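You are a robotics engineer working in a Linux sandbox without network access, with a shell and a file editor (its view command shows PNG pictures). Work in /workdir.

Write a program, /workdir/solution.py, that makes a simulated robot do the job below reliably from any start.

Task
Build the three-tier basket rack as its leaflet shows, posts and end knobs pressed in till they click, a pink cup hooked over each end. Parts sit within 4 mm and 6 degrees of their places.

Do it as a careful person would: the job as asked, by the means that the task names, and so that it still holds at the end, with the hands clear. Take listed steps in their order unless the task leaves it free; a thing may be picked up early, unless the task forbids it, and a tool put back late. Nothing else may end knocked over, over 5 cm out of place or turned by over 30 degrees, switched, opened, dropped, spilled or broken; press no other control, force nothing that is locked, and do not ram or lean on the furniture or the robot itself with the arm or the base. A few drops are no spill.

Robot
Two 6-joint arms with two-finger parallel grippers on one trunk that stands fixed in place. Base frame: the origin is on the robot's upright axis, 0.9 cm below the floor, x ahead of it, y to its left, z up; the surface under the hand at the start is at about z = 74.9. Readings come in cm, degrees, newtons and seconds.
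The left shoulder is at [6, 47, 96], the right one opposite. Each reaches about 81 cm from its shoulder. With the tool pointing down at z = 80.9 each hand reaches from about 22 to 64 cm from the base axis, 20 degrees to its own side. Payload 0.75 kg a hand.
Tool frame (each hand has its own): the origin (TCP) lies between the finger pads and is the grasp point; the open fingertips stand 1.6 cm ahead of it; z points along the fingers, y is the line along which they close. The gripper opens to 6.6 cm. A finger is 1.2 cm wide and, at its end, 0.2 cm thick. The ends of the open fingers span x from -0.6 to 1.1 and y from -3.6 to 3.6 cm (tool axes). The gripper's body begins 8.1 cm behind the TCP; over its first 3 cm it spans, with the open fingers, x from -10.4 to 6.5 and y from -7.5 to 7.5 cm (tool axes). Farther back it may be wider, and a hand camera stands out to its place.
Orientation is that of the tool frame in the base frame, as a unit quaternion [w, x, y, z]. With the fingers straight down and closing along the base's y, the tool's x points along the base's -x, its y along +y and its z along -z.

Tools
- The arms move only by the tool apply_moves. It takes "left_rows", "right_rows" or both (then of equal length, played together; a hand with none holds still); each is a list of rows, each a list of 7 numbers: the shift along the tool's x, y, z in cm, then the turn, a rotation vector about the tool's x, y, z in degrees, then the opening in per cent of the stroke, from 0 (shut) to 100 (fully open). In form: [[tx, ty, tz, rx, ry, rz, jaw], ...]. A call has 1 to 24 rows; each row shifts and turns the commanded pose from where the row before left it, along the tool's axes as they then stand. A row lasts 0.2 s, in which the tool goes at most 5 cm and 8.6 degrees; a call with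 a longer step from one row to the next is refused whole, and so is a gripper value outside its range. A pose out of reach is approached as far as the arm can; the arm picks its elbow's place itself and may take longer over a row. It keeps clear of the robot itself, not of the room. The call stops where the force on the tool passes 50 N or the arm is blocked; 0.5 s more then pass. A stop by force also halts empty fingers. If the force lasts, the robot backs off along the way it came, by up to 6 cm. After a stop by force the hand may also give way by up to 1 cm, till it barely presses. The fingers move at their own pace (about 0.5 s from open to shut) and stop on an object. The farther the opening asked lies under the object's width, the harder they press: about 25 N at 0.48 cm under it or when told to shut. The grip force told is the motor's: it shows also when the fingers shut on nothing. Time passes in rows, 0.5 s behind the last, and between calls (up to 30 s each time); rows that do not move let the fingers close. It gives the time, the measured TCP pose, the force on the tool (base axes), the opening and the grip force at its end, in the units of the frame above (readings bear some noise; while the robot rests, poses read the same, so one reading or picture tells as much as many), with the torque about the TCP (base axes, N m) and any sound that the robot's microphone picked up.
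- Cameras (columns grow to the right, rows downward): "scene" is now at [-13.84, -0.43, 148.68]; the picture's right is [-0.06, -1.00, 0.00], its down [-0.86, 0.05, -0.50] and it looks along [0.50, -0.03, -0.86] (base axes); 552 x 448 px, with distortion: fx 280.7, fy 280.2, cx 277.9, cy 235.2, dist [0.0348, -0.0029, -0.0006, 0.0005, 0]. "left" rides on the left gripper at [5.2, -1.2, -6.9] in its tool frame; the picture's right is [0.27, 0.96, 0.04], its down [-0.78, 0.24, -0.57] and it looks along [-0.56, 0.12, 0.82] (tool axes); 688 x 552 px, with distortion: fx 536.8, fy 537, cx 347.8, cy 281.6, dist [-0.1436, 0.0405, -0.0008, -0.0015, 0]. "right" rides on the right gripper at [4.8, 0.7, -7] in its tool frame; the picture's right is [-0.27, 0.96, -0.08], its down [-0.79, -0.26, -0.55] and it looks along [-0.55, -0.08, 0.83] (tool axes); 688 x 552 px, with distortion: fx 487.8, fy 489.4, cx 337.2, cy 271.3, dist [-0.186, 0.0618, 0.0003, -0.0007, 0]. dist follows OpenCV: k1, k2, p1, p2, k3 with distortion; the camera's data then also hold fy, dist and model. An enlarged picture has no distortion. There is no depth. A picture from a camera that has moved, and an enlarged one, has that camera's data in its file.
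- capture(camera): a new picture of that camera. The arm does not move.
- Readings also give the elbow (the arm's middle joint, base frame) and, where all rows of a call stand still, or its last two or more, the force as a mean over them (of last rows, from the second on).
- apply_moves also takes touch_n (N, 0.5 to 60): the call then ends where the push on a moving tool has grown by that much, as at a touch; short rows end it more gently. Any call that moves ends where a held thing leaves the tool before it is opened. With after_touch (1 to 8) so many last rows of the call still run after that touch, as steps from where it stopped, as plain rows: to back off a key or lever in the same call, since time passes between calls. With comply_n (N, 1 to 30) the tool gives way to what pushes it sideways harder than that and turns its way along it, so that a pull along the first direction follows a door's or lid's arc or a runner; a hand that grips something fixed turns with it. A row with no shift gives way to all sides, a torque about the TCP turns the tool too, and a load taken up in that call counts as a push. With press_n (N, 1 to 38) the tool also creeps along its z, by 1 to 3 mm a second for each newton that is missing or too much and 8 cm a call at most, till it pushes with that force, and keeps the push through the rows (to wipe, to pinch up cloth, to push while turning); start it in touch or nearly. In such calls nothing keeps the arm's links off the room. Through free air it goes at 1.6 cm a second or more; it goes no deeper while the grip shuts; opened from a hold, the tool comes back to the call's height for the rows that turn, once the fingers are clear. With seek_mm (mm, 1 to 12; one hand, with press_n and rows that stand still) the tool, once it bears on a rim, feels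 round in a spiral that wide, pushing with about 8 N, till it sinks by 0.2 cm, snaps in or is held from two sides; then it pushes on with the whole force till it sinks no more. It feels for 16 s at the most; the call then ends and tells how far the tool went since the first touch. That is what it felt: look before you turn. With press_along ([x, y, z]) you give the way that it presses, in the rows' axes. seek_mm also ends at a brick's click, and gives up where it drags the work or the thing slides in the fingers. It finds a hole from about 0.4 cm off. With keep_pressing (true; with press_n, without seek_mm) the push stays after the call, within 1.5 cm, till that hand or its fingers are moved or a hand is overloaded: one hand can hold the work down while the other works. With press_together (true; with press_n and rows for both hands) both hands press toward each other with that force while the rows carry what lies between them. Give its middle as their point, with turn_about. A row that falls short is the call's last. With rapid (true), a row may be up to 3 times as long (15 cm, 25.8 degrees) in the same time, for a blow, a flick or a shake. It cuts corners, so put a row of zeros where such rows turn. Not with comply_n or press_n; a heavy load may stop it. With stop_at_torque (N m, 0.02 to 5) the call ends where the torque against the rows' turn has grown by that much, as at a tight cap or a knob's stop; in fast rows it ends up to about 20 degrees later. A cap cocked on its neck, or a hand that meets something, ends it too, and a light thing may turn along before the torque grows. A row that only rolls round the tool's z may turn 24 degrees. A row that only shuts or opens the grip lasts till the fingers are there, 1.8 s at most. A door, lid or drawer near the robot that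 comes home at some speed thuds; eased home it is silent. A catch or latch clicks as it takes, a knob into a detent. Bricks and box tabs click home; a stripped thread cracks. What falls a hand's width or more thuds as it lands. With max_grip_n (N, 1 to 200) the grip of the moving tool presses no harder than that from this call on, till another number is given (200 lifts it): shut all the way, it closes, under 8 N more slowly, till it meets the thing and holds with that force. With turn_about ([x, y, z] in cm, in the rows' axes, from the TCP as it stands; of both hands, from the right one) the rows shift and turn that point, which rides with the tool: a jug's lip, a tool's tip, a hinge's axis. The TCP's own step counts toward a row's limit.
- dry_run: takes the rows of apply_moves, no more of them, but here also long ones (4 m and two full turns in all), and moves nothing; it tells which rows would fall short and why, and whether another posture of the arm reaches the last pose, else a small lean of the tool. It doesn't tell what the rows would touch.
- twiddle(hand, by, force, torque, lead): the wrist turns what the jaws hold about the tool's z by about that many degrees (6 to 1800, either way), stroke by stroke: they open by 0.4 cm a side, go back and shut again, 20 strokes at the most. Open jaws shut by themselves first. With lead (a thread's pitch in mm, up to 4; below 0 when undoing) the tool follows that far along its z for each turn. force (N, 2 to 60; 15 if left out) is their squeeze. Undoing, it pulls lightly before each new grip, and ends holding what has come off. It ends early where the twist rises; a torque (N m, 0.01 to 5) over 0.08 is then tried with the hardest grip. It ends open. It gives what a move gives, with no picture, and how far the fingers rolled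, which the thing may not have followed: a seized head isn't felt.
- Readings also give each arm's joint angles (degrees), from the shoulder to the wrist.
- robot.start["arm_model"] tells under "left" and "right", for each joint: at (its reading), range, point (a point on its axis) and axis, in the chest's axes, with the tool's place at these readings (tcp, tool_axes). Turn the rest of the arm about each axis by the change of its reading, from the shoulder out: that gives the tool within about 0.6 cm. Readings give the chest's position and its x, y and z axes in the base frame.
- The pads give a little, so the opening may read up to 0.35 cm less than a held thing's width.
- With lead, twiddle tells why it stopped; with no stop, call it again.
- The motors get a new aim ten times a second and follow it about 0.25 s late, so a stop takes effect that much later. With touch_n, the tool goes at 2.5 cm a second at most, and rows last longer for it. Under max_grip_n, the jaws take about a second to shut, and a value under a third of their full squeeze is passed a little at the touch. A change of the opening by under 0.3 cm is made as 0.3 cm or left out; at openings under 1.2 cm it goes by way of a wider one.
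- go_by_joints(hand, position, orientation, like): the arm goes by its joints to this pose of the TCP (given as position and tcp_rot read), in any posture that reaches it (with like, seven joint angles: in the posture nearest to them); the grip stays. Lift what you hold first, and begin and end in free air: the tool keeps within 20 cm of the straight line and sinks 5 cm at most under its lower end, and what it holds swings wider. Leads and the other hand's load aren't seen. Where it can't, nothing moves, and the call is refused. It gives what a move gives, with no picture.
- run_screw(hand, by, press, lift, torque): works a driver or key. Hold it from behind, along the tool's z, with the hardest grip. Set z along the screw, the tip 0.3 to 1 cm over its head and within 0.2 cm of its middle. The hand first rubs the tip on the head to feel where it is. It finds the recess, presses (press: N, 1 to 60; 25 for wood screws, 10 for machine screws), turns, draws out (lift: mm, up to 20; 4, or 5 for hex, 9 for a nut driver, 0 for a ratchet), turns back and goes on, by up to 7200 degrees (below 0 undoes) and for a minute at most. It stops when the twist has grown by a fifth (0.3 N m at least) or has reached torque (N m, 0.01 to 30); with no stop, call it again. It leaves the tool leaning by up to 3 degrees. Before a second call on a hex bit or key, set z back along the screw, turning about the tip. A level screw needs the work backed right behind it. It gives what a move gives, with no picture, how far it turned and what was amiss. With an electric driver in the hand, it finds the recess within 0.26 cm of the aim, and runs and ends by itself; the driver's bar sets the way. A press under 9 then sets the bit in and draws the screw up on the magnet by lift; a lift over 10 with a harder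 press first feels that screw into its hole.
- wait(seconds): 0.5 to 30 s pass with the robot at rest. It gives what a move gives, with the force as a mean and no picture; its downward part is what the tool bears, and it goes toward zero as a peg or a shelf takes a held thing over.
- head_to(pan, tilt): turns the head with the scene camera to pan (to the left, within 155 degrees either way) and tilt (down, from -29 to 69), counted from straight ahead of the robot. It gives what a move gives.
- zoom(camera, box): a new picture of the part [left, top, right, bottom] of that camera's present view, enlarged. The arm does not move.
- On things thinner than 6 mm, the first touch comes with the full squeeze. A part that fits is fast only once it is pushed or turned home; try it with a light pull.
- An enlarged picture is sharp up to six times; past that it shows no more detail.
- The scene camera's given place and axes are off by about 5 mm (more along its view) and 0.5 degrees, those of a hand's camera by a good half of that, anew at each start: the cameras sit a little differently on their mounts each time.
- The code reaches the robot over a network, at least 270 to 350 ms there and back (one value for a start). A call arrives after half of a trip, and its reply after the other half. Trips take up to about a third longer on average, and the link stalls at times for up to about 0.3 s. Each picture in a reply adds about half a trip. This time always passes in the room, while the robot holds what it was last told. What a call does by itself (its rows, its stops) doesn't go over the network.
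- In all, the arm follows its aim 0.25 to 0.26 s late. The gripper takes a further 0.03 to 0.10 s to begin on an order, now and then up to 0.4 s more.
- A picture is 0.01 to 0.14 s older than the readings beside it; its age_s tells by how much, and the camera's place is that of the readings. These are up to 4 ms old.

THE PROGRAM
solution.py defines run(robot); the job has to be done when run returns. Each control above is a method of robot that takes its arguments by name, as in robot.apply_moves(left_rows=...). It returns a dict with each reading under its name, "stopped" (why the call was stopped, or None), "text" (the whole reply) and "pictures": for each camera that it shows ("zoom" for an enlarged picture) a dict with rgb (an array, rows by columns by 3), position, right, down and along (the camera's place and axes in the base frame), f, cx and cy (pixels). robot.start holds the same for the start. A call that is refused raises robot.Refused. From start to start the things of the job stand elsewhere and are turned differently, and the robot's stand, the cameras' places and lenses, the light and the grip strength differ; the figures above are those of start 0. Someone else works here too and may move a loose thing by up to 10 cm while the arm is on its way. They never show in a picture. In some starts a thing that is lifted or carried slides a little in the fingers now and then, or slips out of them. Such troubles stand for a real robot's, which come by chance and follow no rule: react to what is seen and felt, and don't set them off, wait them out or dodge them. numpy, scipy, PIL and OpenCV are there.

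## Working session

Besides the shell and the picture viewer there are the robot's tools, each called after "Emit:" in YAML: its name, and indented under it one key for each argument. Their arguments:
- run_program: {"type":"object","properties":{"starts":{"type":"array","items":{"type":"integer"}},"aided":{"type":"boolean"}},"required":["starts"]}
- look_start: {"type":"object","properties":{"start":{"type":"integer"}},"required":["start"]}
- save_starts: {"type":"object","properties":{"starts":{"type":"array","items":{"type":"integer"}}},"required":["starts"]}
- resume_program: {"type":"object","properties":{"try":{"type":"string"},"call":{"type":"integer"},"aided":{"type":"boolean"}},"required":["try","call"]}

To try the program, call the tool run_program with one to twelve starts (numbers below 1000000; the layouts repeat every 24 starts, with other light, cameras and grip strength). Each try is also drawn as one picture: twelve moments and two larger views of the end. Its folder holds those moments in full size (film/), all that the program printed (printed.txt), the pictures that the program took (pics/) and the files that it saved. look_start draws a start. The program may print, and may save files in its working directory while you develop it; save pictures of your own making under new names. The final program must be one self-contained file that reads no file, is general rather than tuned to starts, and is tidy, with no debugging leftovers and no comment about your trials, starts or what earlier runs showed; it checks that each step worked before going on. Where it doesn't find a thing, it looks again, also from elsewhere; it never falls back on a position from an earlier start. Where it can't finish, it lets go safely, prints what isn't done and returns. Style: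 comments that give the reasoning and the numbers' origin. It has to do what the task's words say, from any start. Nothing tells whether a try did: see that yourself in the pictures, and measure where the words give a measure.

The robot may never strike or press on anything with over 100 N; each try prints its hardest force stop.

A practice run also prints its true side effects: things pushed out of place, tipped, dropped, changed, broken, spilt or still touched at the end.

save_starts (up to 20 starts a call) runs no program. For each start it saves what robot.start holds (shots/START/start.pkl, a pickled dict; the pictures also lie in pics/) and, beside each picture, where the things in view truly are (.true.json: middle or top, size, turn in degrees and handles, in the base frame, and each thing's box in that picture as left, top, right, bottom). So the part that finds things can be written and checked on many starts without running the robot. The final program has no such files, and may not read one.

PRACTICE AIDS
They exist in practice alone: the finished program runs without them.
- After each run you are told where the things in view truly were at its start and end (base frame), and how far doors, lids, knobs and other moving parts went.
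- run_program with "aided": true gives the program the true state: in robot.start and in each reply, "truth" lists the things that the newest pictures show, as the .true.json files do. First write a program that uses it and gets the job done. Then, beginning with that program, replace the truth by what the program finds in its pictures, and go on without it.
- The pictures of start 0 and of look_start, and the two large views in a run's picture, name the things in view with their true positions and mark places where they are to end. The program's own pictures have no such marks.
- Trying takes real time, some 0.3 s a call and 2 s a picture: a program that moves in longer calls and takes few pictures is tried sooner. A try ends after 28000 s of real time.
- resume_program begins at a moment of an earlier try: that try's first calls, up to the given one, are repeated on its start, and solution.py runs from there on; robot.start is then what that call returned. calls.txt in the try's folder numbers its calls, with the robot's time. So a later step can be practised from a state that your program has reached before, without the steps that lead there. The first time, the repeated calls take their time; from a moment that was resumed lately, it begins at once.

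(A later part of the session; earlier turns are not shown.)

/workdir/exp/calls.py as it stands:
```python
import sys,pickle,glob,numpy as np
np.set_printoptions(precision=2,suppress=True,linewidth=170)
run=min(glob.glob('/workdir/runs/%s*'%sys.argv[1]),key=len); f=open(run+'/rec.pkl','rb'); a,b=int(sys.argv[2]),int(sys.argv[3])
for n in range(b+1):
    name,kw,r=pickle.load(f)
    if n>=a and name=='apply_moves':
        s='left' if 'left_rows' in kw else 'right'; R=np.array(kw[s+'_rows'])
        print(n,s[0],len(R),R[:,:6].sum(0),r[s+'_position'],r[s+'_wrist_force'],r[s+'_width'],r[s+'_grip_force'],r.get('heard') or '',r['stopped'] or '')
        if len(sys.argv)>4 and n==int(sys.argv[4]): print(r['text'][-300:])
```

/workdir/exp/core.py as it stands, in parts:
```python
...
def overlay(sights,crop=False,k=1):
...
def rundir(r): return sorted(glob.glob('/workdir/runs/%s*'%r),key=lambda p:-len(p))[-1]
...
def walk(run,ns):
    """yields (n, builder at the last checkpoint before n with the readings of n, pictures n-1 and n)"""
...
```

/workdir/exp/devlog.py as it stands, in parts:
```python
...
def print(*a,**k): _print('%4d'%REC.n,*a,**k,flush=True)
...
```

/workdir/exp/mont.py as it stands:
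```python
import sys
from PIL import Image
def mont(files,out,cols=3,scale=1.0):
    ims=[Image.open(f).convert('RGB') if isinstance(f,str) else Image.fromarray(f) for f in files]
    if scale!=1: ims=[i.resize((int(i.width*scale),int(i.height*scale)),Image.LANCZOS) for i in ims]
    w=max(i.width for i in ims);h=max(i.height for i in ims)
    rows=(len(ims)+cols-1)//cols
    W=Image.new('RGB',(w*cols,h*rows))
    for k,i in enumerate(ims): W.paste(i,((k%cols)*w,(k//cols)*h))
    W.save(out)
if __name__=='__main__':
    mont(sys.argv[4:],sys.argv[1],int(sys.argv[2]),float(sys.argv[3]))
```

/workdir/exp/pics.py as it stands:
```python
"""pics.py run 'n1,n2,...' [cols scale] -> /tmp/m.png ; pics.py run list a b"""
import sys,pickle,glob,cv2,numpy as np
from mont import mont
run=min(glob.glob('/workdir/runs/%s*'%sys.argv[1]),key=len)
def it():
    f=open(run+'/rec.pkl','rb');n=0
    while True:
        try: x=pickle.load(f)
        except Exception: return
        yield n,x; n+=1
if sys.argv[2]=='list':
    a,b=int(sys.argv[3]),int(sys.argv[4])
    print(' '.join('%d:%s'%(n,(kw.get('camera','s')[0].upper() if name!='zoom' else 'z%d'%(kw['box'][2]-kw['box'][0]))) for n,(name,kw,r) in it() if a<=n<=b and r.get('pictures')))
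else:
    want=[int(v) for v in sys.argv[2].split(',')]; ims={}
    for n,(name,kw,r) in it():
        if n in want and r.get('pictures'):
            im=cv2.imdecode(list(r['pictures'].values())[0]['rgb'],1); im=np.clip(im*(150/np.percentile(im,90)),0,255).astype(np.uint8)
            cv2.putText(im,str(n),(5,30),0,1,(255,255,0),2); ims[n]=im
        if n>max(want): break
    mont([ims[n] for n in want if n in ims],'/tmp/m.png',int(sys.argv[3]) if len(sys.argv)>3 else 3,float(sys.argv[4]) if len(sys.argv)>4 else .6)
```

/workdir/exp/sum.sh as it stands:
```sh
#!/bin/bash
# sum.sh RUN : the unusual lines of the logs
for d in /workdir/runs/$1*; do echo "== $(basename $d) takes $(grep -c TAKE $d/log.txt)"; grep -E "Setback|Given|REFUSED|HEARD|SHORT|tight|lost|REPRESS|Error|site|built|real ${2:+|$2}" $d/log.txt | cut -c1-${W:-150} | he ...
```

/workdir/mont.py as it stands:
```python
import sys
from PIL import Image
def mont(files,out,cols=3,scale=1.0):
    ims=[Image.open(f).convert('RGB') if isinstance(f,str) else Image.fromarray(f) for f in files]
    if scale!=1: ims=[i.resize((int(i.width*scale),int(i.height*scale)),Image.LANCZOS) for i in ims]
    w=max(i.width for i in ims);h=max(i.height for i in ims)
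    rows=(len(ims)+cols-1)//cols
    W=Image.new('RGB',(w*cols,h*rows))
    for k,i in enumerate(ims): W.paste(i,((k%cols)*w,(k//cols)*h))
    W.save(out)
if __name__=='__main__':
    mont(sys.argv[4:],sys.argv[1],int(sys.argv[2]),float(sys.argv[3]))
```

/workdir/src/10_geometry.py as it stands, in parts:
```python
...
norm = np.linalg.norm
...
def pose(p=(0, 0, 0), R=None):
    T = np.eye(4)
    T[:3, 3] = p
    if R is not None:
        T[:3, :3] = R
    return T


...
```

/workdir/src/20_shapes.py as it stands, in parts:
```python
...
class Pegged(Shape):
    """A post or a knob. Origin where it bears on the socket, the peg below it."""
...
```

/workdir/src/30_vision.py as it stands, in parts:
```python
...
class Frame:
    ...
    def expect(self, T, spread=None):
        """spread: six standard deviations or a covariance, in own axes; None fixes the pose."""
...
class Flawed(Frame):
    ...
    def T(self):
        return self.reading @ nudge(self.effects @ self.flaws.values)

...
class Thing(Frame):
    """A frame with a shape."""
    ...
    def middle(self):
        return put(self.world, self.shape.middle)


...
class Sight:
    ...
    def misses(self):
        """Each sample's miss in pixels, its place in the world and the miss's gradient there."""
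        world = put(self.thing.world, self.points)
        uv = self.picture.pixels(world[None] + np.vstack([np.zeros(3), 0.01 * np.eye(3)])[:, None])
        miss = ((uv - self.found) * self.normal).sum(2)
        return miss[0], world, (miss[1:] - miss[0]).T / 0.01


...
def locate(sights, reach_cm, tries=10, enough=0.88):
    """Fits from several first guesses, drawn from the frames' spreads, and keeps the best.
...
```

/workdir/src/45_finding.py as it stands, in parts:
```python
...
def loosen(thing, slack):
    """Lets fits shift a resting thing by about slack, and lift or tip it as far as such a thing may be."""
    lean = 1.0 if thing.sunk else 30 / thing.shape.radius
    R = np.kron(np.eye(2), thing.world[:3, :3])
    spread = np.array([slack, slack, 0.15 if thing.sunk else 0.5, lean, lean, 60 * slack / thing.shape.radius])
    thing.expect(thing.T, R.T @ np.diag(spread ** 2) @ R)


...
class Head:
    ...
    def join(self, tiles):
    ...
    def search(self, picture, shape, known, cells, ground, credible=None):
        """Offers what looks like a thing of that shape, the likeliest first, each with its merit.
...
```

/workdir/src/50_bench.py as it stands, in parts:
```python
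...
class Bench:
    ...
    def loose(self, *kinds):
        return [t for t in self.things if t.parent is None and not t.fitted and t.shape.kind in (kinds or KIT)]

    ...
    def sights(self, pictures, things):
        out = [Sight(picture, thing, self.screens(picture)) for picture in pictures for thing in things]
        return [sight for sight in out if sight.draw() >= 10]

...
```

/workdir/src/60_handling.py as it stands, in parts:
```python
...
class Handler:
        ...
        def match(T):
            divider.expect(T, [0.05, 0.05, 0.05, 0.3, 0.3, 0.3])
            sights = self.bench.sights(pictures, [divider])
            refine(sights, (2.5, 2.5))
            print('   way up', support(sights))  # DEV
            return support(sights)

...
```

View /tmp/m.png

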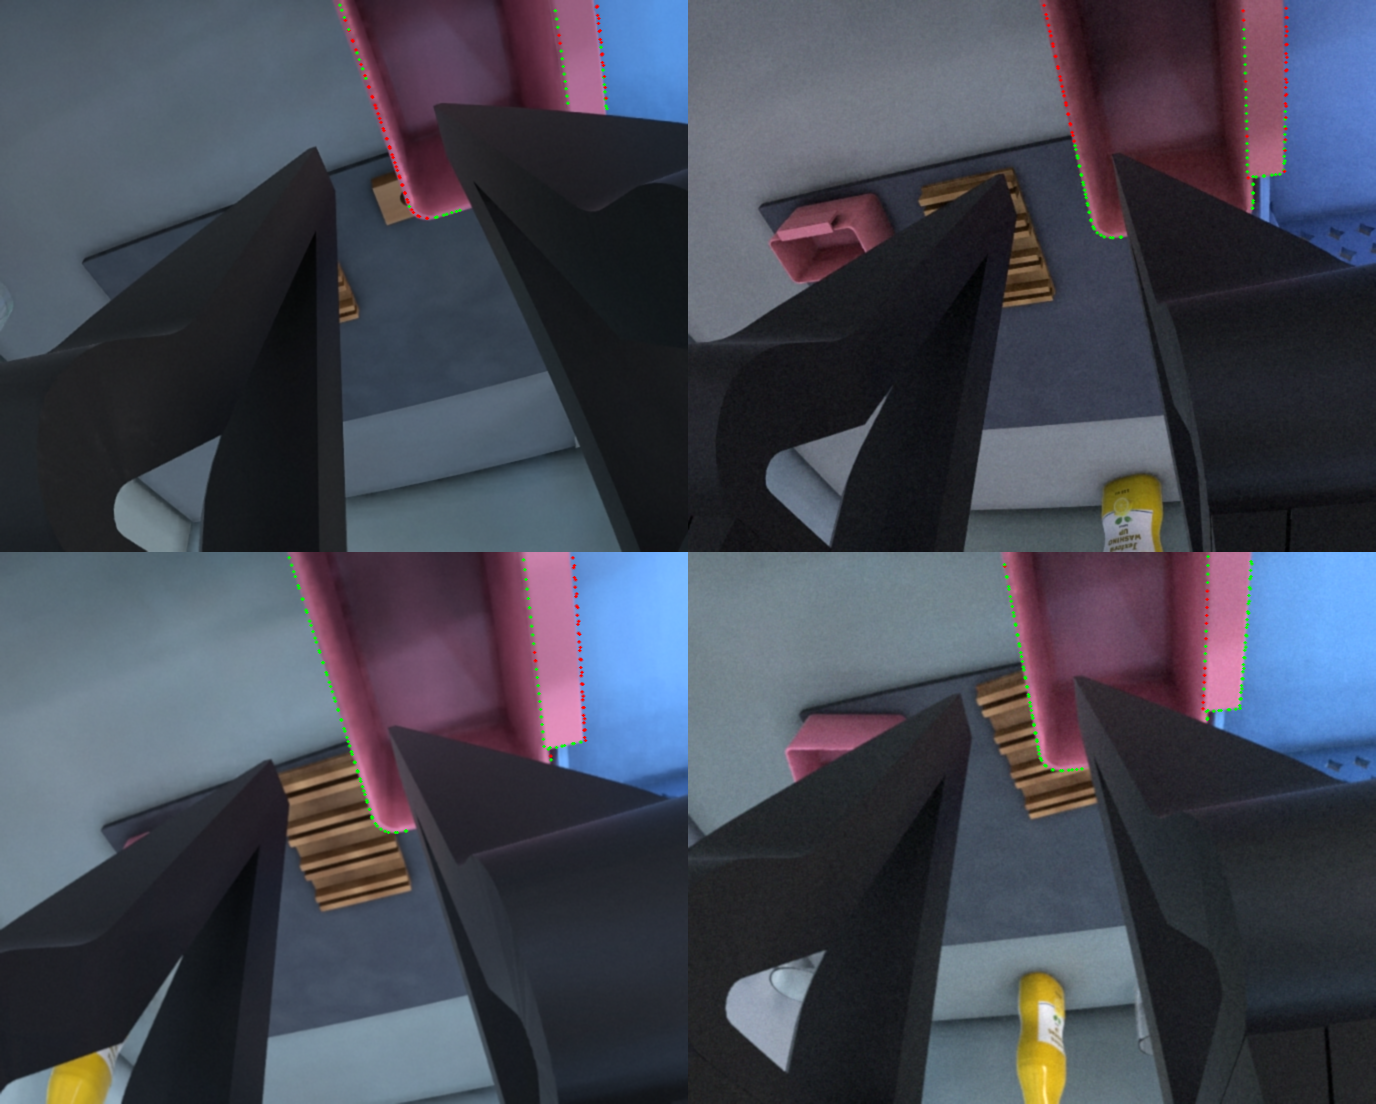

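```bash
cd /workdir && python3 exp/lint.py; cat exp/devlog.py; cat exp/res.py; ./mk; python3 exp/res.py 021_start28; python3 exp/res.py 021_start28 968
```

```text
# ---- dev only: record all calls, checkpoints
import pickle as _pk, traceback as _tb, time as _tm, io as _io, os as _os
class _Rec:
    def __init__(s,robot):
        s._r=robot; s.start=robot.start; s.Refused=robot.Refused; s.f=open('rec.pkl','wb'); s.n=0; s.dump('start',{},robot.start)
    def dump(s,name,kw,r):
        d=dict(r)
        if d.get('pictures'):
            d['pictures']={k:{**p,'rgb':cv2.imencode('.png',p['rgb'],[cv2.IMWRITE_PNG_COMPRESSION,1])[1]} for k,p in d['pictures'].items()}
        _pk.dump((name,kw,d),s.f); s.f.flush()
    def __getattr__(s,name):
        def f(**kw):
            s.n+=1
            try: r=getattr(s._r,name)(**kw)
            except s.Refused as e:
                s.dump(name,kw,{'refused':str(e)}); print('   REFUSED',name,str(e)[:200]); raise
            if r.get('heard') and r['heard']!='snap': print('   HEARD',r['heard'])
            s.dump(name,kw,r); return r
        return f
class _P(_pk.Pickler):
    def persistent_id(s,o):
        if isinstance(o,type) and globals().get(o.__name__) is o: return ('g',o.__name__)
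        if o is REC: return ('g','REC')
        if o is PLATFORM: return ('g','PLATFORM')
        if isinstance(o,np.ndarray) and o.size>1e5 and o.dtype!=np.float64: return ('none',)
class _U(_pk.Unpickler):
    def persistent_load(s,p): return globals()[p[1]] if p[0]=='g' else None
def _ck(b):
    with open('ck.pkl','ab') as f:
        buf=_io.BytesIO(); _P(buf).dump(b); _pk.dump((REC.n,buf.getvalue()),f)
def _hook(name):
    old=getattr(Builder,name)
    def new(self,*a,**k):
        _ck(self); return old(self,*a,**k)
    setattr(Builder,name,new)
def _resumed(b):
    if not b.baskets: b.persist(b.set_base); b.persist(b.make_room)
    b.assemble()
_run=run; _print=print
def print(*a,**k): _print('%4d'%REC.n,*a,**k,flush=True)
def run(robot):
    global REC
    np.set_printoptions(precision=2,suppress=True,linewidth=200,legacy='1.25')
    REC=_Rec(robot); t0=_tm.time()
    import sys
    out=sys.stdout; sys.stdout=open('log.txt','w')
    for name in ('fit','make_room','set_base','recover'): _hook(name)
    try:
        if '_STATE' in globals():
            import base64,zlib
            b=_U(_io.BytesIO(zlib.decompress(base64.b64decode(_STATE)))).load()
            B=b.bench
            for t in B.things: t.shape=shape_of(t.shape.kind,B.scale)
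            for a in B.arms: a.body.shape.pieces=tuple(a.body.shape.pieces); a.refresh(); a.__dict__.setdefault("forearm",Shape("forearm",1.0,[lathe([(3.5,0),(3.5,FOREARM)])],[]))
            B.__dict__.setdefault('suspects',[]); B.__dict__.setdefault('deck',Thing(Shape('platform',1.0,[corners((-38,0),(-70,70),(-4,0))],[]),pose(BRINK))); b.__dict__.setdefault('laid_out',[])
            try: globals().get('resumed',_resumed)(b); print('resumed run done')
            except Setback as e: print('Given up',e)
        else: _run(REC)
    except Exception: _tb.print_exc(file=sys.stdout); _print('CRASH',file=out)
    finally:
        try: REC.zoom(camera='scene',box=[196,160,356,300])
        except Exception: pass
        print('real',round(_tm.time()-t0),'cpu',round(_tm.process_time()))
        sys.stdout.close(); sys.stdout=out; _print(open('log.txt').read()[-120:])
"""res.py run [call] : list checkpoints / append the state at a checkpoint to solution.py"""
import sys,glob,pickle,base64,zlib
run=min(glob.glob('/workdir/runs/%s*'%sys.argv[1]),key=len); f=open(run+'/ck.pkl','rb'); cks={}
while True:
    try: n,b=pickle.load(f); cks[n]=b
    except EOFError: break
if len(sys.argv)<3: print(list(cks))
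else: open('/workdir/solution.py','a').write('\n_STATE=%r\n'%base64.b64encode(zlib.compress(cks[int(sys.argv[2])])))
[87, 187, 223, 258, 295, 331, 367, 409, 439, 474, 509, 547, 596, 637, 678, 710, 755, 795, 834, 879, 910]Traceback (most recent call last):
  File "/workdir/exp/res.py", line 8, in <module>
    else: open('/workdir/solution.py','a').write('\n_STATE=%r\n'%base64.b64encode(zlib.compress(cks[int(sys.argv[2])])))
                                                                                                ~~~^^^^^^^^^^^^^^^^^^
KeyError: 968
```

```bash
cd /workdir && ./mk; python3 exp/res.py 021_start28 910
```

```text
(no output)
```

Emit:
resume_program:
  try: "021_start28"
  call: 910

```text
start 28: the program ran to its end; ended at 1894 s after 83 calls; force stops 0; side effects: none; picture: runs/022_start28/film.png
truly, at the start (base frame, cm): purple rack basket middle [59.7, -6.9, 77.3], turned -91.0 degrees; green rack basket middle [68.1, -43.2, 76.9], turned 96.0 degrees; blue rack basket middle [68.4, 18.7, 76.9], turned -89.0 degrees; yellow divider middle [55.1, -27.1, 77.4], turned -93.0 degrees; yellow divider middle [52.9, -26.8, 77.4], turned -92.0 degrees; yellow divider middle [49.1, -26.7, 77.4], turned -92.0 degrees; yellow divider middle [46.8, -25.6, 77.4], turned -93.0 degrees; pink hanging cup middle [45.1, -39.6, 77.7], turned 178.0 degrees; pink hanging cup middle [53.1, -40.6, 77.7], turned -3.0 degrees; long white post middle [49.2, 16.5, 80.1], turned 156.0 degrees; short grey post middle [48.7, 21.9, 79.0], turned -111.0 degrees; white end knob middle [47.5, 6.0, 76.0], turned 87.0 degrees; long white post middle [55.1, 11.6, 80.1], turned -171.0 degrees; short grey post middle [53.7, 27.8, 79.0], turned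 -98.0 degrees; white end knob middle [46.6, -9.2, 76.8], turned 170.0 degrees; long white post middle [49.7, 11.1, 80.1], turned 162.0 degrees
truly, at the end (base frame, cm): purple rack basket middle [30.1, 1.9, 76.4], turned -90.0 degrees; green rack basket middle [30.1, 1.9, 88.3], turned 90.0 degrees; blue rack basket middle [30.1, 2.0, 97.5], turned -90.0 degrees; yellow divider middle [30.1, 5.3, 77.1], turned 180.0 degrees; yellow divider middle [30.0, -1.5, 88.6], turned 180.0 degrees; yellow divider middle [30.1, 5.4, 88.6], turned 0.0 degrees; yellow divider middle [30.1, -1.6, 77.1], turned 180.0 degrees; pink hanging cup middle [30.0, -10.8, 96.9], turned 90.0 degrees; pink hanging cup middle [30.1, 14.7, 96.9], turned -90.0 degrees; long white post middle [22.8, 12.3, 82.5], turned 135.0 degrees; short grey post middle [22.8, -8.5, 92.9], turned 170.0 degrees; white end knob middle [37.4, 12.4, 99.9], turned 50.0 degrees; white end knob middle [37.4, -8.5, 99.9], turned 91.0 degrees; white end knob middle [22.8, -8.5, 99.9], turned -130.0 degrees; long white post middle [22.8, -8.6, 82.5], turned -78.0 degrees; short grey post middle [22.8, 12.4, 92.9], turned 31.0 degrees
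 265)]
  82    seated True [ 0.01  0.02  0.07  0.01 -0.02  0.  ] [(1.0, 86)]
  82 resumed run done
  83 real 154 cpu 20
```

```bash
cd /workdir && sed 's/  */ /g' runs/022_start28/log.txt | cut -c1-140 | tail -42
```

```text
 53 down [0.05 1.27] -0.01 -1.0 12
 54 down [0.06 0.88] -0.1 -1.6 12
 55 down [0.12 0.16] -0.13 -0.3 12
 55 centre -0.1 0.16
 60 rack [ 0.03 -0.01 -0.06] [(0.47, 30), (0.73, 289)]
 60 seated True [-0.01 -0.09 -0.03 0.04 -2.6 -0.13] [(0.98, 162), (0.93, 225)]
 62 rack [-0.03 0.01 0. ] [(0.77, 265)]
 63 rack [ 0.02 -0.01 -0.02] [(0.79, 265)]
 63 seated True [-0.09 0.38 -0.08 0.08 -2.44 -0.03] [(0.98, 244)]
 63 rack [ 0. -0. 0.] [(0.79, 265)]
 63 seated True [-0.09 -0.05 -0.08 0.07 -2.63 0.07] [(0.99, 226)]
 63 rack [-0. -0. -0.01] [(0.79, 266)]
 63 seated True [ 0.01 0.02 0.07 0.1 -0.01 0. ] [(1.0, 79)]
 63 rack [ 0. -0. 0.01] [(0.79, 265)]
 63 seated True [-0. 0. 0.04 -0.04 -0.06 -0. ] [(1.0, 79)]
 63 rack [ 0. -0. 0.] [(0.79, 265)]
 63 seated True [ 0. 0.02 0.04 0.01 -0.03 -0. ] [(1.0, 80)]
 63 rack [ 0. -0. 0.] [(0.8, 265)]
 63 seated True [ 0.01 0.02 0.07 0.02 -0.01 -0. ] [(1.0, 86)]
 63 TAKE cup t=1857.3 right cost 0.04 open 2.2 tilt 2 [ 28.7 -10.75 96.76] -> [ 29.09 -11.19 99.39] [55. 9. 93. 1. 76. 54.]
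 67 seated True [-0.1 0.41 -0.07 -0. -2.3 -0.18] [(0.6, 92), (0.96, 219)]
 72 at pick [-0.03 0.1 0.06] [0.19 0.26 0.14] [1.2 1.2 3.4]
 73 shut 0.23 0.2
 73 centre 0.41 -0.07
 74 centre 0.06 0.2
 79 rack [ 0.05 -0.01 0. ] [(0.77, 263)]
 79 seated True [-0.11 0.01 -0.1 -0.03 -2.13 -0.4 ] [(0.71, 94), (0.95, 234)]
 81 rack [-0.01 0. -0.01] [(0.76, 265)]
 82 rack [ 0.01 -0.01 0.03] [(0.8, 265)]
 82 seated True [-0.08 0.02 -0.08 0.08 -2.43 -0.05] [(0.99, 244)]
 82 rack [-0. -0. 0.] [(0.8, 265)]
 82 seated True [-0.1 -0.04 -0.08 0.01 -2.64 0.05] [(0.98, 226)]
 82 rack [ 0. -0. 0.] [(0.8, 265)]
 82 seated True [ 0.02 0.01 0.06 0.08 -0.03 0. ] [(1.0, 79)]
 82 rack [-0. -0. -0.] [(0.8, 265)]
 82 seated True [ 0. -0.01 0.04 -0.05 -0.07 0. ] [(1.0, 79)]
 82 rack [ 0. -0. 0.] [(0.8, 265)]
 82 seated True [ 0. 0.01 0.04 -0. -0.02 -0. ] [(1.0, 80)]
 82 rack [-0. -0. -0.] [(0.8, 265)]
 82 seated True [ 0.01 0.02 0.07 0.01 -0.02 0. ] [(1.0, 86)]
 82 resumed run done
 83 real 154 cpu 20
```

```bash
cd /workdir; W=125 N=14 exp/sum.sh 021_start34;  W=125 N=14 exp/sum.sh 021_start40; W=125 N=14 exp/sum.sh 021_start24; grep -E "TAKE|seen" runs/021_start34/log.txt | grep -A1 "TAKE long" | sed 's/  */ /g' | cut -c1-130; grep -E "TAKE|seen" runs/021_start25/log.txt | grep -A1 "TAKE short" | sed 's/  */ /g' | cut -c1-130;  exp/lg 021_start40 195 252 | cut -c1-140
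```

```text
== 021_start34 takes 26
  82 site [27.74  1.   79.03] brink [17.56  0.   83.5 ] gap 1.2802288156761357
 812    tight route -0.91 [4, 4]
1047 The rack is built.
1048 real 2768 cpu 337
== 021_start40 takes 28
  86 site [28.95  2.   77.79] brink [17.44  0.   83.5 ] gap 2.772582510932711
 206 Setback: the fingers do not get round the short post
 249    lost short post [31.77 28.08 76.49]
 771 Setback: no short post is to be seen
1131 The rack is built.
1132 real 2736 cpu 347
== 021_start24 takes 28
  79 site [27.78  1.   79.37] brink [17.66  0.   83.5 ] gap 1.8538908266810559
 727    tight route -1.88 [2.58, 4]
 888 Setback: the knob is not seen in the fingers
 923    lost knob [ 32.95 -29.25  75.86]
 923 Setback: the knob is not where it was
1079 The rack is built.
1080 real 2711 cpu 318
 311 TAKE long post t=743.5 left cost 0.00 open 4.1 tilt 0 [41.39 25.78 80.33] -> [34.37 11.57 79.24] [-31. 24. 103. 0. 53. 1.]
 317 seen [-0.17 -0.02 0.2 ] [-0.04 0.02 -2.13] [(1.0, 100), (1.0, 106)]
 351 TAKE long post t=817.5 left cost 0.04 open 4.1 tilt 8 [46.13 31.46 80.58] -> [19.99 10.94 79.22] [-21. 31. 91. -1. 66. -5.]
 355 seen [ 0.02 0.02 -0.01] [-0. 0.02 0.31] [(1.0, 90), (0.99, 117)]
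 389 TAKE long post t=884.7 left cost 0.35 open 4.1 tilt 32 [41.98 15.11 80.51] -> [35.17 -8.94 79.23] [-30. 44. 71. -28. 82. 127.
 393 seen [0.05 0. 0.05] [ 0.49 0.08 -0.34] [(1.0, 40), (0.95, 106)]
 432 TAKE long post t=960.5 left cost 0.82 open 4.1 tilt 24 [46.39 26.08 80.6 ] -> [20.43 -9.48 79.23] [-33. 45. 68. 11. 89. 27.]
 437 seen [0.14 0.05 0.01] [ 0.38 -0.45 -0.78] [(1.0, 52), (0.99, 101)]
 571 TAKE short post t=1098.2 left cost 0.00 open 4.0 tilt 0 [41.95 21.13 79.36] -> [34.56 11.49 90.03] [-36. 31. 96. 0. 53. 4.]
 576 seen [-0.09 0.04 -0.04] [ 0.01 0.21 -0.32] [(0.99, 73), (0.93, 79)]
 609 TAKE short post t=1158.7 left cost 0.00 open 4.0 tilt 0 [41.4 31.38 79.32] -> [20.92 10.32 90.02] [-24. 23. 110. -0. 47. 6.]
 613 seen [-0. 0.08 -0.02] [0.15 0.15 0.27] [(0.95, 74), (0.97, 83)]
 645 TAKE short post t=1214.6 left cost 0.15 open 4.0 tilt 24 [47.18 16.36 79.37] -> [22.63 -9.24 89.98] [-41. 32. 98. 22. 31. -45
 649 seen [-0.06 -0. 0.17] [-0.04 0.22 1.1 ] [(1.0, 74), (0.85, 51)]
 683 TAKE short post t=1279.4 left cost 0.44 open 4.0 tilt 32 [49.48 22.34 79.48] -> [36.19 -8.1 90.03] [-18. 45. 75. -33. 72. 118
 688 seen [-2.55 -0.88 -0.07] [ 0.11 0.05 -5.89] [(1.0, 82), (0.99, 88)]
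 199 seated False [-0.02 0.07 0.19 -0.49 0.42 0.] [(1.0, 89), (0.99, 76)]
 199 TAKE short post t=470.4 left cost 2.19 open 2.8 tilt 40 [45.44 13.78 75.02] -> [31.74 28.16 74.38] [-57. 50. 81. 48. 61. 89.]
 205 seen [0.02 0.02 0.11] [-0.38 0.13 1.25] [(0.94, 121), (0.6, 43)]
 206 at pick [0.63 -1.68 4.36] [-1.1 1.99 -1.] [-2.5 -8.6 27.5]
 206 Setback: the fingers do not get round the short post
 216 TAKE short post t=513.2 left cost 2.33 open 2.8 tilt 40 [45.46 13.81 75.13] -> [31.74 28.16 74.38] [-56. 49. 82. 48. 60. 89.]
 221 seen [0.01 -0.03 0.02] [0.45 -0.03 -0.61] [(0.94, 123), (0.63, 17)]
 227 at pick [-0.03 -0.1 0.23] [-0.11 0.16 0.29] [-4.4 0.6 7.8]
 228 shut 1.9 2.01
 229 lifted [0.02 0.3 1.26] [0.56 -0.42 0.05] [8.4 -14.2 -9.9]
 234 held [0.01 -0.07 -0.05 -0.41 0.11 0.08] [(0.88, 83), (0.94, 57)]
 237 aligned 2 [0.05 0.36] 0.21 [-5.5 10. 6.4]
 238 down [0.06 0.11] -0.1 -0.4 0
 239 down [0.07 0.06] -0.4 5.2 0
 244 seated False [0.33 0.12 -0.47 2.85 -12.55 0.] [(0.47, 4), (0.77, 38)]
 249 studied [31.77 28.08 76.49] 4 -26 0.64 3.6 3
 249 lost short post [31.77 28.08 76.49]
 249 TAKE purple t=597.3 left cost 0.78 open 2.3 tilt 24 [55.75 1.14 76.35] -> [28.95 2. 77.79] [-42. 54. 62. 23. 51. -60.]
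```

```bash
cd /workdir && exp/lg 021_start40 770 800 | cut -c1-140; python3 exp/calls.py 021_start40 200 207; python3 exp/pics.py 021_start40 list 200 250;  python3 exp/pics.py 021_start40 204,205,243,244,247,249 3 0.7
```

```text
 771 Setback: no short post is to be seen
 780 ? short post 0.81 [33.2 29.14 74.25] 98
 785 studied [33.89 29.54 73.29] 100 31 0.44 3.6 3
 785 ? short post 0.88 [31.38 27.97 76.99] 9
 790 studied [31.58 28.15 76.3] 1 -102 0.66 3.6 3
 790 TAKE short post t=1546.1 left cost 0.38 open 4.0 tilt 33 [31.58 28.15 76.3] -> [36.02 -7.75 89.04] [-38. 37. 101. 3. 75. 2.]
 794 seen [-0.03 -0.03 0.08] [1.17 0.33 2.85] [(0.5, 37), (0.73, 80)]
 800 at pick [0.03 -0.05 -0.06] [0.21 0.05 0.11] [-11.3 7.5 4.3]
200 r 11 [ 12.41 -17.63 -28.61  -4.89 -13.74  45.78] [28.4, -44.2, 112.06] [0.2, 0.7, -8.3] 4.49 0.1  
201 l 24 [-25.62  15.57  -4.81 -29.99  24.82 166.48] [44.56, 17.32, 111.78] [-11.0, 13.9, -7.3] 2.84 0.0  
202 l 13 [-15.65  15.15  21.87   0.08  -1.35   3.5 ] [43.87, 11.66, 81.9] [2.2, -2.6, 4.4] 2.84 0.1  
203 l 5 [-1.53 -0.03  3.37  0.17  0.17 -0.53] [44.32, 12.41, 79.44] [-1.9, -1.2, 12.8] 2.76 0.1  
206 l 4 [-1.34 -0.2   1.63  0.39 -1.24  0.2 ] [44.42, 12.34, 79.35] [-2.5, -8.6, 27.5] 2.63 0.0  
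207 l 3 [0. 0. 0. 0. 0. 0.] [44.6, 12.39, 79.44] [-2.5, -6.7, 27.4] 3.25 0.0  
204:L 205:z92 211:z138 212:z138 213:z138 214:z138 215:z138 216:z138 220:L 221:z92 233:L 234:z92 243:L 244:z92 246:L 249:L
```

View /tmp/m.png

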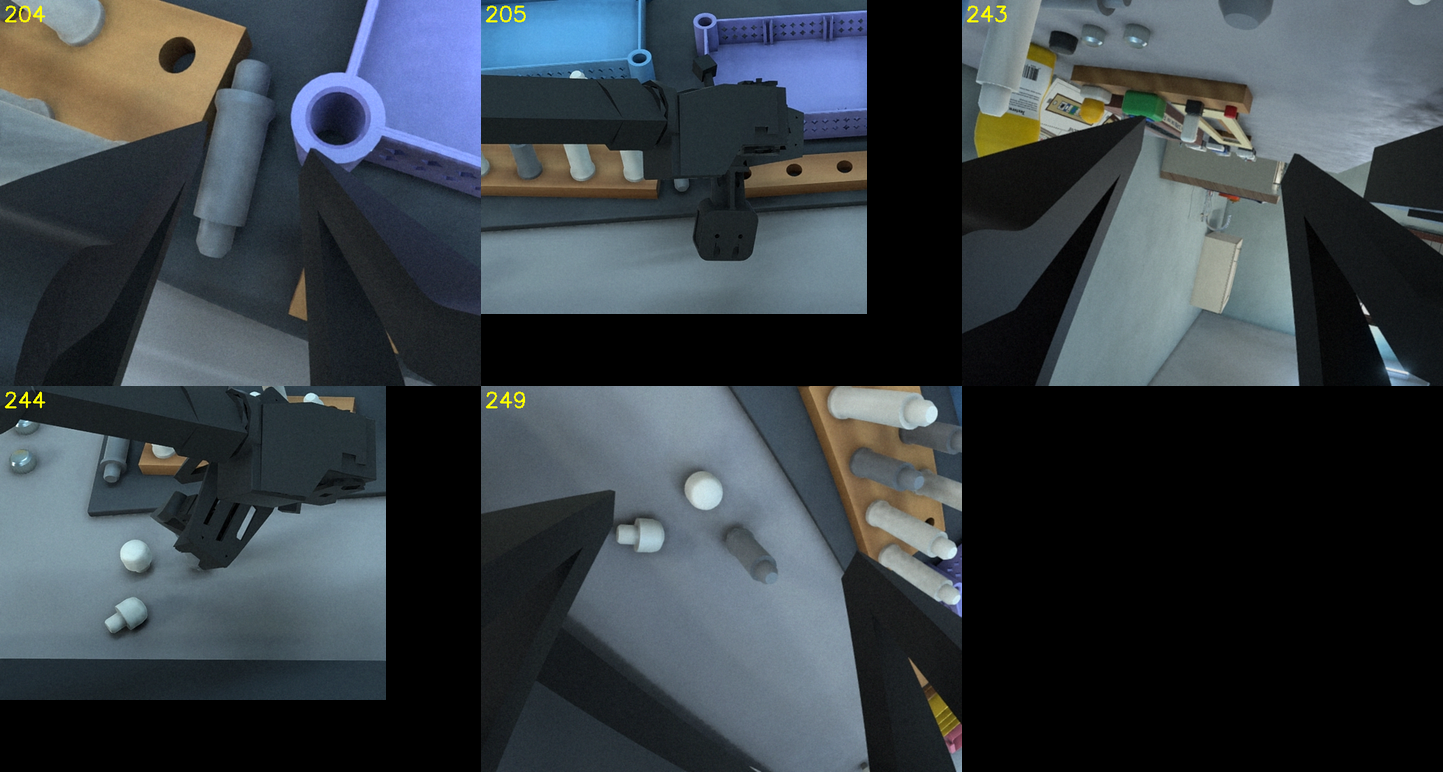

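```bash
cd /workdir && cat > /tmp/b.py <<'E'
import sys; sys.path[:0]=['/workdir','/workdir/exp']
from core import *
ims=[]
for n,b,pics in walk('021_start40',[244,246,249,787,790,794]):
    B=b.bench
    B.things=[t for t in B.things if norm(t.middle[:2]-[31.6,28.1])>3]
    sh=Pegged('short post',B.scale); t=Thing(sh,pose(np.array([31.6,28.12,76.35])-sh.middle))
    for p in pics:
        loosen(t,.3); s=B.sights([p],[t])
        if not s: continue
        locate(s,1,tries=2); x=s[0]; m=abs(x.misses()[0])<x.tolerance
        print(n,round(x.support,2),x.count,'near',round((m*(x.weight>0)).mean(),2),'2w',round((m*np.minimum(2*x.weight,1)).mean(),2),'grain',round(p.grain,1),t.middle)
        ims.append(overlay(s,crop=400))
ims+=[0*ims[0]]*(8-len(ims))
cv2.imwrite('/tmp/m.png',np.vstack([np.hstack(ims[:4]),np.hstack(ims[4:])])[...,::-1])
E
python3 exp/pics.py 021_start40 list 780 795; python3 /tmp/b.py
```

```text
780:z138 782:L 785:L 788:L 790:L 793:L 794:z92
244 0.69 34 near 0.79 2w 0.78 grain 1.3 [31.61 27.99 76.31]
246 0.81 100 near 0.85 2w 0.84 grain 1.4 [31.47 28.21 76.49]
249 0.97 94 near 0.98 2w 0.98 grain 1.4 [31.82 28.02 76.9 ]
790 0.87 99 near 0.9 2w 0.9 grain 1.5 [31.62 28.07 77.16]
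794 0.67 40 near 0.78 2w 0.77 grain 1.4 [31.61 28.12 76.63]
794 0.81 83 near 0.87 2w 0.86 grain 1.3 [31.73 28.23 76.64]
```

View /tmp/m.png

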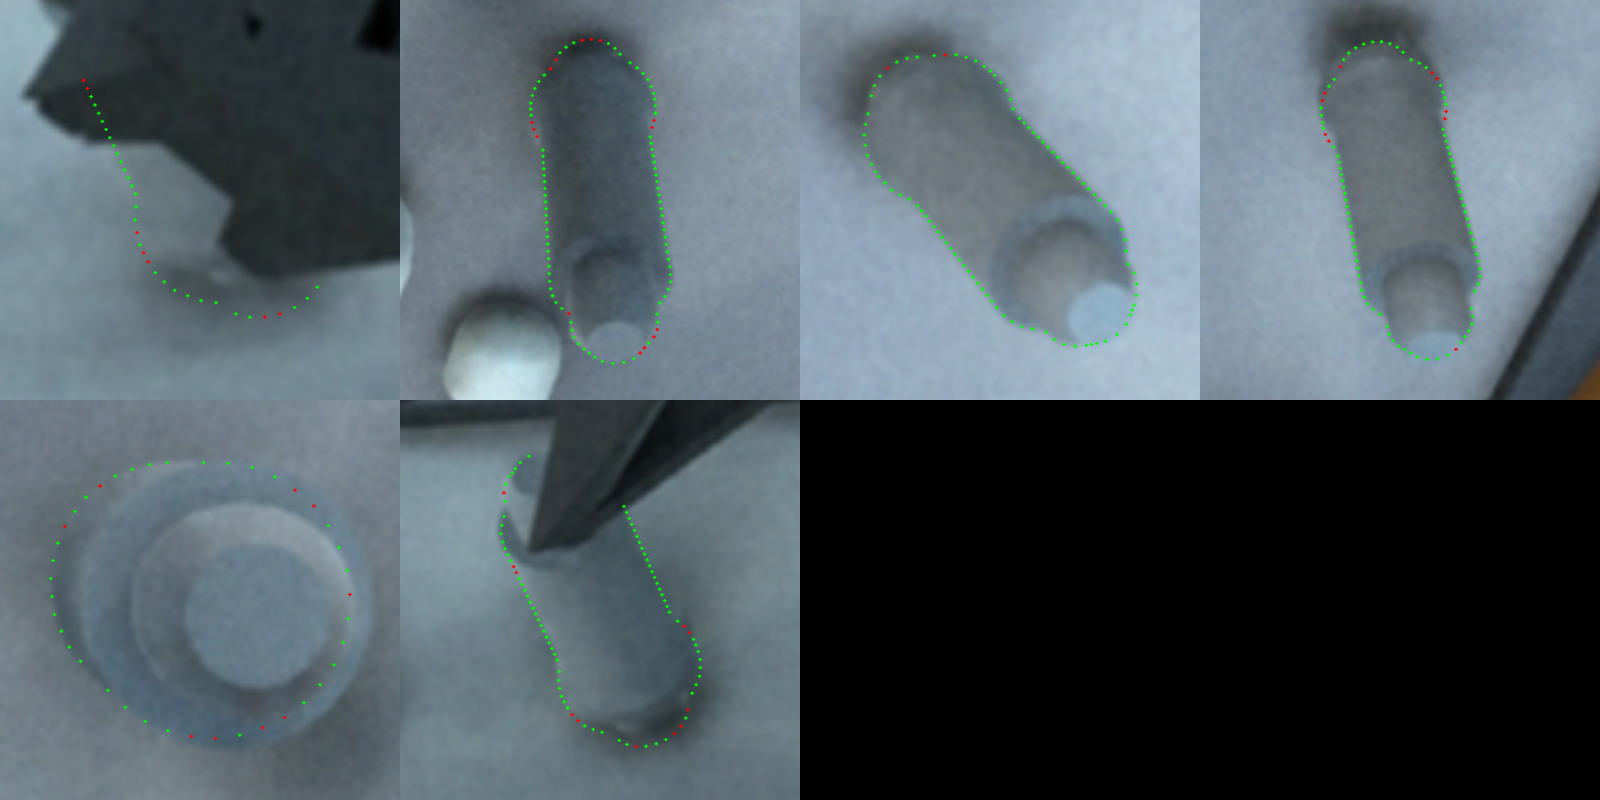

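```bash
cd /workdir && grep -h studied runs/02[01]*/log.txt | awk '{print $(NF-2)}' | sort -n | tr '\n' ' '; echo; grep studied runs/021*/log.txt | awk '$(NF-2)<0.8' | sed 's/  */ /g; s/runs\/021_start//; s/\/log.txt//'; exp/lg 021_start24 868 925 | cut -c1-140
```

```text
0.28 0.38 0.39 0.4 0.4 0.41 0.44 0.45 0.46 0.51 0.53 0.54 0.61 0.62 0.64 0.64 0.65 0.66 0.67 0.68 0.73 0.75 0.75 0.76 0.76 0.8 0.8 0.81 0.81 0.83 0.83 0.85 0.86 0.88 0.88 0.89 0.9 0.9 0.9 0.91 0.91 0.91 0.92 0.92 0.93 0.93 0.93 0.93 0.93 0.94 0.95 0.95 0.95 0.96 0.96 0.96 0.96 0.97 0.97 0.97 0.98 
14: 73 studied [ 48.95 -23.82 77.67] 2 -160 0.65 3.6 3
14: 77 studied [ 47.58 -18.07 77.68] 3 -170 0.68 3.6 3
24: 936 studied [34.7 13.16 79.03] 76 -140 0.61 3.6 3
25: 170 studied [30.56 33.57 76.14] 1 -94 0.76 0 3
27: 76 studied [50.84 28.19 78.74] 108 -156 0.53 3.6 3
27: 81 studied [52.18 28.73 77.62] 97 -156 0.38 3.6 3
27: 86 studied [ 48.15 -12.28 76.43] 93 -94 0.51 3.6 3
27: 91 studied [30.32 12.04 74.55] 91 47 0.75 1.8 3
27: 180 studied [32.9 33.4 74.96] 3 -167 0.76 0 3
28: 75 studied [ 53.32 -27.06 77.77] 91 -1 0.4 3.6 3
28: 79 studied [ 55.69 -27.59 75.61] 30 -4 0.4 3.6 3
33: 73 studied [62.16 33.79 78.32] 76 -7 0.39 3.6 3
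33: 77 studied [37.7 25.81 76.23] 36 169 0.28 3.6 3
33: 85 studied [51.19 44.21 75.68] 21 -110 0.46 3.6 3
33: 89 studied [48.22 25.7 80.83] 1 19 0.64 3.6 3
33: 93 studied [47.19 33.47 81.82] 147 28 0.41 3.6 3
33: 371 studied [20.22 12.65 79.89] 1 135 0.67 3.6 3
34: 77 studied [51.27 27.57 77.61] 107 -85 0.54 3.6 3
38: 135 studied [23.53 33.34 76.01] 2 -75 0.73 3.6 3
40: 249 studied [31.77 28.08 76.49] 4 -26 0.64 3.6 3
40: 785 studied [33.89 29.54 73.29] 100 31 0.44 3.6 3
40: 790 studied [31.58 28.15 76.3 ] 1 -102 0.66 3.6 3
45: 75 studied [ 50.09 -28.38 76.2 ] 93 5 0.62 3.6 3
45: 79 studied [ 50.1 -28.93 76.87] 102 5 0.45 3.6 3
 868 press [-0.12 0.1 0.03] -2.65 [-1.6 6.3 24.7] 10
 869 press [-0.1 0.1 -0.06] -2.99 [-0.5 3.9 30.3] 11
 871 TAKE knob t=1722.4 right cost 4.87 open 4.4 tilt 52 [27.56 -29.63 76.91] -> [33.23 -28.99 76.13] [18. 40. 110. 29. 78. -157.]
 877 seen [0.08 0.09 0.04] [4.06 2.14 0.93] [(0.36, 45), (0.98, 85)]
 882 at pick [0. 0.07 0.03] [-0.21 -0.13 -0.46] [-10. -3.1 6.4]
 883 shut 2.2 2.37
 884 lifted [0.1 0.02 1.7] [-0.07 -0.4 0.69] [11.3 3.9 -10.4]
 888 held [0.06 0. 0.59 -0.03 0.42 -0.05] [(0.58, 88)]
 888 held [0.08 -0.1 0.59 1.61 1.01 0.16] [(0.61, 94)]
 888 held [0.48 -0.41 0.69 -6.76 1.14 0.78] [(0.61, 72), (0.31, 21)]
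 888 Setback: the knob is not seen in the fingers
 892 held [0.06 -0.09 0.58 0.75 -1.08 0.22] [(0.55, 82)]
 892 held [-0.55 0.2 0.76 -2.38 -15.16 -0.88] [(0.64, 71)]
 892 held [0.67 -0.53 0.61 -3.31 -9.85 0.26] [(0.62, 70), (0.31, 11)]
 893 down [0.03 5.04] 0.07 0.0 11
 894 down [0.03 4.71] 0.05 -0.3 11
 895 down [0.01 4.28] 0.12 0.0 11
 896 down [0.01 3.94] 0.12 -0.5 11
 897 down [0.04 3.53] 0.17 -0.3 11
 898 down [0.03 3.19] 0.17 -0.4 11
 899 down [0.07 2.86] 0.14 -0.3 11
 900 down [0.09 2.46] 0.2 -0.3 11
 901 down [0.28 2.03] 0.31 0.2 11
 902 down [0.08 1.71] 0.34 -0.1 11
 903 down [0.18 1.39] 0.28 -0.1 11
 904 down [0.17 1.03] 0.23 -1.6 11
 905 down [0.04 0.73] 0.18 -0.2 11
 906 down [0.1 0.36] 0.23 -0.3 11
 907 down [0.26 0.08] 0.2 3.8 11
 908 down [0.21 0.06] -0.13 14.3 11
 919 TAKE knob t=1801.2 right cost 1.40 open 3.7 tilt 5 [32.95 -29.25 75.86] -> [34.35 -8.24 98.25] [31. 21. 124. 6. 38. -52.]
 923 seen [-0.54 -0.15 0.05] [7.45 4.05 1.21] [(0.51, 98), (0.67, 91)]
 923 lost knob [32.95 -29.25 75.86]
 923 Setback: the knob is not where it was
```

```bash
cd /workdir && cat > /tmp/a.py <<'E'
import sys; sys.path[:0]=['/workdir','/workdir/exp']
from core import *
import re
for run in sys.argv[1:]:
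    takes={}; cur=None
    for l in open(rundir(run)+'/log.txt'):
        m=re.search(r'TAKE (\w+( post)?) .*? (left|right) .*?\[(.*?)\]',l)
        if m: cur=(m.group(1),m.group(3),np.array(m.group(4).split(),float))
        m=re.match(r'\s*(\d+)\s+seen ',l)
        if m and cur[2][0]<36 and abs(cur[2][1])>18: takes[int(m.group(1))]=cur
    for n,b,pics in walk(run,list(takes)):
        B=b.bench; kind,side,at_=takes[n]
        t=min(B.loose(kind),key=lambda t:norm(t.middle-at_))
        if norm(t.middle-at_)>1: continue
        T0=t.T.copy(); row=[]
        for sg in (None,.06,.12):
            t.expect(T0); loosen(t,.4); pics[1].expect(pose(),sg and [sg]*3+[.01]*3)
            s=B.sights(pics,[t]); locate(s,1.0,tries=6)
            row.append('%s %s'%([round(x.support,2) for x in s],(t.T-T0)[:3,3]))
        print(run[-2:],n,kind[0],side[0],at_[:2].round(),' | '.join(row),(pics[1].world-B.head.view.T)[:3,3])
E
(python3 /tmp/a.py  021_start14 021_start17 021_start24 021_start25 021_start27 > /tmp/o1 2>&1 & python3 /tmp/a.py 021_start28 021_start31 021_start34 021_start38 021_start40 021_start45 > /tmp/o2 2>&1; wait); cat /tmp/o1 /tmp/o2 | sed 's/  */ /g'
```

```text
14 796 k l [28. 34.] [0.88, 0.91] [ 0.01 -0.04 0.17] | [0.91, 0.97] [ 0.02 -0.03 0.24] | [0.93, 0.96] [ 0.02 -0.03 0.26] [0.07 0.01 0.02]
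14 840 k r [ 32. -29.] [1.0, 0.89] [-0.11 -0.02 0.16] | [1.0, 0.98] [-0.1 -0.03 0.21] | [1.0, 0.98] [-0.1 -0.03 0.24] [ 0.08 -0.04 0.06]
14 879 k r [ 27. -30.] [1.0, 0.82] [-0.15 -0.01 0.17] | [1.0, 0.97] [-0.14 -0. 0.17] | [1.0, 0.97] [-0.14 -0. 0.18] [0.07 0. 0.03]
17 715 k l [25. 33.] [1.0, 1.0] [ 0.04 -0.04 -0.06] | [1.0, 1.0] [ 0.02 -0.03 -0. ] | [1.0, 1.0] [ 0.02 -0.03 0.01] [0. 0.06 0.01]
17 839 k r [ 32. -29.] [1.0, 0.99] [ 0.04 -0.04 -0.02] | [1.0, 0.97] [ 0.04 -0.04 0.01] | [1.0, 0.97] [ 0.04 -0.04 0.02] [ 0.02 -0.02 0.01]
24 750 k l [30. 33.] [0.86, 0.94] [-0.07 0.05 0.13] | [0.89, 0.92] [-0.1 0.07 0.23] | [0.9, 0.99] [-0.09 0.07 0.28] [0.03 0.09 0.03]
24 796 k r [ 33. -29.] [1.0, 0.98] [-0.05 0.19 0.1 ] | [1.0, 0.97] [-0.06 0.18 0.11] | [1.0, 0.97] [-0.06 0.18 0.11] [-0.02 -0.02 -0.01]
24 834 k l [25. 33.] [1.0, 0.99] [-0.05 0.05 0.21] | [1.0, 1.0] [-0.05 0.05 0.2 ] | [1.0, 0.99] [-0.05 0.05 0.2 ] [-0. 0.03 -0. ]
24 877 k r [ 28. -30.] [0.36, 0.98] [0.06 0.09 0.04] | [0.48, 0.99] [0.07 0.09 0.02] | [0.53, 1.0] [ 0.02 0.13 -0.01] [-0.04 0.05 -0.05]
Traceback (most recent call last):
 File "/tmp/a.py", line 13, in <module>
 t=min(B.loose(kind),key=lambda t:norm(t.middle-at_))
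ValueError: min() iterable argument is empty
28 715 k l [34. 33.] [0.91, 0.88] [-0.2 -0.02 -0.13] | [0.94, 0.96] [-0.19 -0.02 -0.11] | [0.92, 1.0] [-0.19 -0.02 -0.09] [0.01 0.02 0.02]
28 759 k l [28. 34.] [1.0, 0.97] [-0.22 0.03 -0.2 ] | [1.0, 0.99] [-0.24 0.04 -0.09] | [1.0, 0.99] [-0.25 0.04 -0.07] [0.03 0.08 0.03]
31 715 k l [30. 34.] [0.99, 1.0] [ 0.1 -0.18 0.15] | [0.99, 1.0] [ 0.1 -0.18 0.15] | [0.99, 1.0] [ 0.1 -0.18 0.14] [ 0.03 -0. 0.02]
31 760 k r [ 32. -29.] [1.0, 0.96] [ 0.12 -0.07 0.05] | [1.0, 0.96] [ 0.12 -0.07 0.07] | [1.0, 0.94] [ 0.12 -0.07 0.08] [ 0.03 -0.02 0.02]
31 800 k l [24. 33.] [1.0, 1.0] [ 0.13 -0.16 0.03] | [1.0, 1.0] [ 0.14 -0.17 0.05] | [1.0, 1.0] [ 0.14 -0.17 0.06] [ 0.06 -0.02 0. ]
34 787 k r [ 28. -30.] [0.85, 0.98] [ 0. -0.1 0.01] | [0.84, 1.0] [ 0.02 -0.1 0.07] | [0.87, 1.0] [ 0.02 -0.1 0.11] [ 0.07 -0. 0.03]
34 827 k r [ 33. -35.] [1.0, 1.0] [-0.05 -0.06 0.12] | [1.0, 1.0] [-0.06 -0.06 0.12] | [1.0, 1.0] [-0.06 -0.06 0.12] [-0.02 -0. -0.01]
34 869 k l [30. 34.] [1.0, 0.92] [-0.16 0.02 0.08] | [1.0, 0.98] [-0.15 0.02 0.14] | [1.0, 0.98] [-0.16 0.02 0.16] [0.07 0.05 0.06]
34 912 k l [25. 33.] [1.0, 1.0] [-0.14 0.02 0.14] | [1.0, 1.0] [-0.14 0.02 0.21] | [1.0, 1.0] [-0.14 0.02 0.23] [0.04 0.04 0.02]
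38 736 k l [30. 34.] [0.82, 0.88] [-0.06 -0.07 0.08] | [0.89, 0.98] [-0.03 -0.06 0.21] | [0.93, 0.96] [-0.02 -0.04 0.28] [0.13 0.05 0.07]
38 788 k r [ 33. -29.] [1.0, 0.99] [-0.25 -0.05 0.24] | [1.0, 0.99] [-0.24 -0.04 0.23] | [1.0, 0.97] [-0.24 -0.04 0.23] [ 0.03 0.01 -0. ]
38 830 k l [24. 33.] [1.0, 0.98] [-0.1 -0.06 0.16] | [0.99, 1.0] [-0.07 -0.06 0.2 ] | [1.0, 1.0] [-0.06 -0.05 0.23] [0.09 0.01 0.02]
40 794 s l [32. 28.] [0.5, 0.73] [ 0.02 -0.01 0.08] | [0.66, 0.78] [ 0.27 0.16 -0.25] | [0.62, 0.79] [ 0.03 -0.03 0.13] [ 0.03 -0.03 0.01]
40 870 k l [26. 33.] [0.91, 0.93] [-0.13 0.08 0.19] | [0.98, 1.0] [-0.14 0.06 0.26] | [0.98, 1.0] [-0.14 0.06 0.27] [ 0.08 -0. 0.03]
40 912 k l [32. 34.] [1.0, 0.91] [-0.13 0.07 0.23] | [1.0, 0.98] [-0.11 0.07 0.24] | [1.0, 0.98] [-0.11 0.07 0.25] [0.08 0. 0.04]
40 954 k r [ 29. -30.] [1.0, 0.98] [-0.06 0.04 0.08] | [1.0, 0.98] [-0.06 0.04 0.08] | [1.0, 0.98] [-0.06 0.04 0.09] [0.04 0.01 0.01]
40 999 k r [ 35. -29.] [1.0, 1.0] [-0.08 0.15 0.12] | [1.0, 1.0] [-0.07 0.14 0.16] | [1.0, 1.0] [-0.07 0.14 0.18] [ 0.05 -0.03 0.04]
45 823 k r [ 33. -29.] [0.93] [ 0.11 0.09 -0.03] | [0.93] [ 0.11 0.09 -0.03] | [0.93] [ 0.11 0.09 -0.03] [0. 0. 0.]
```

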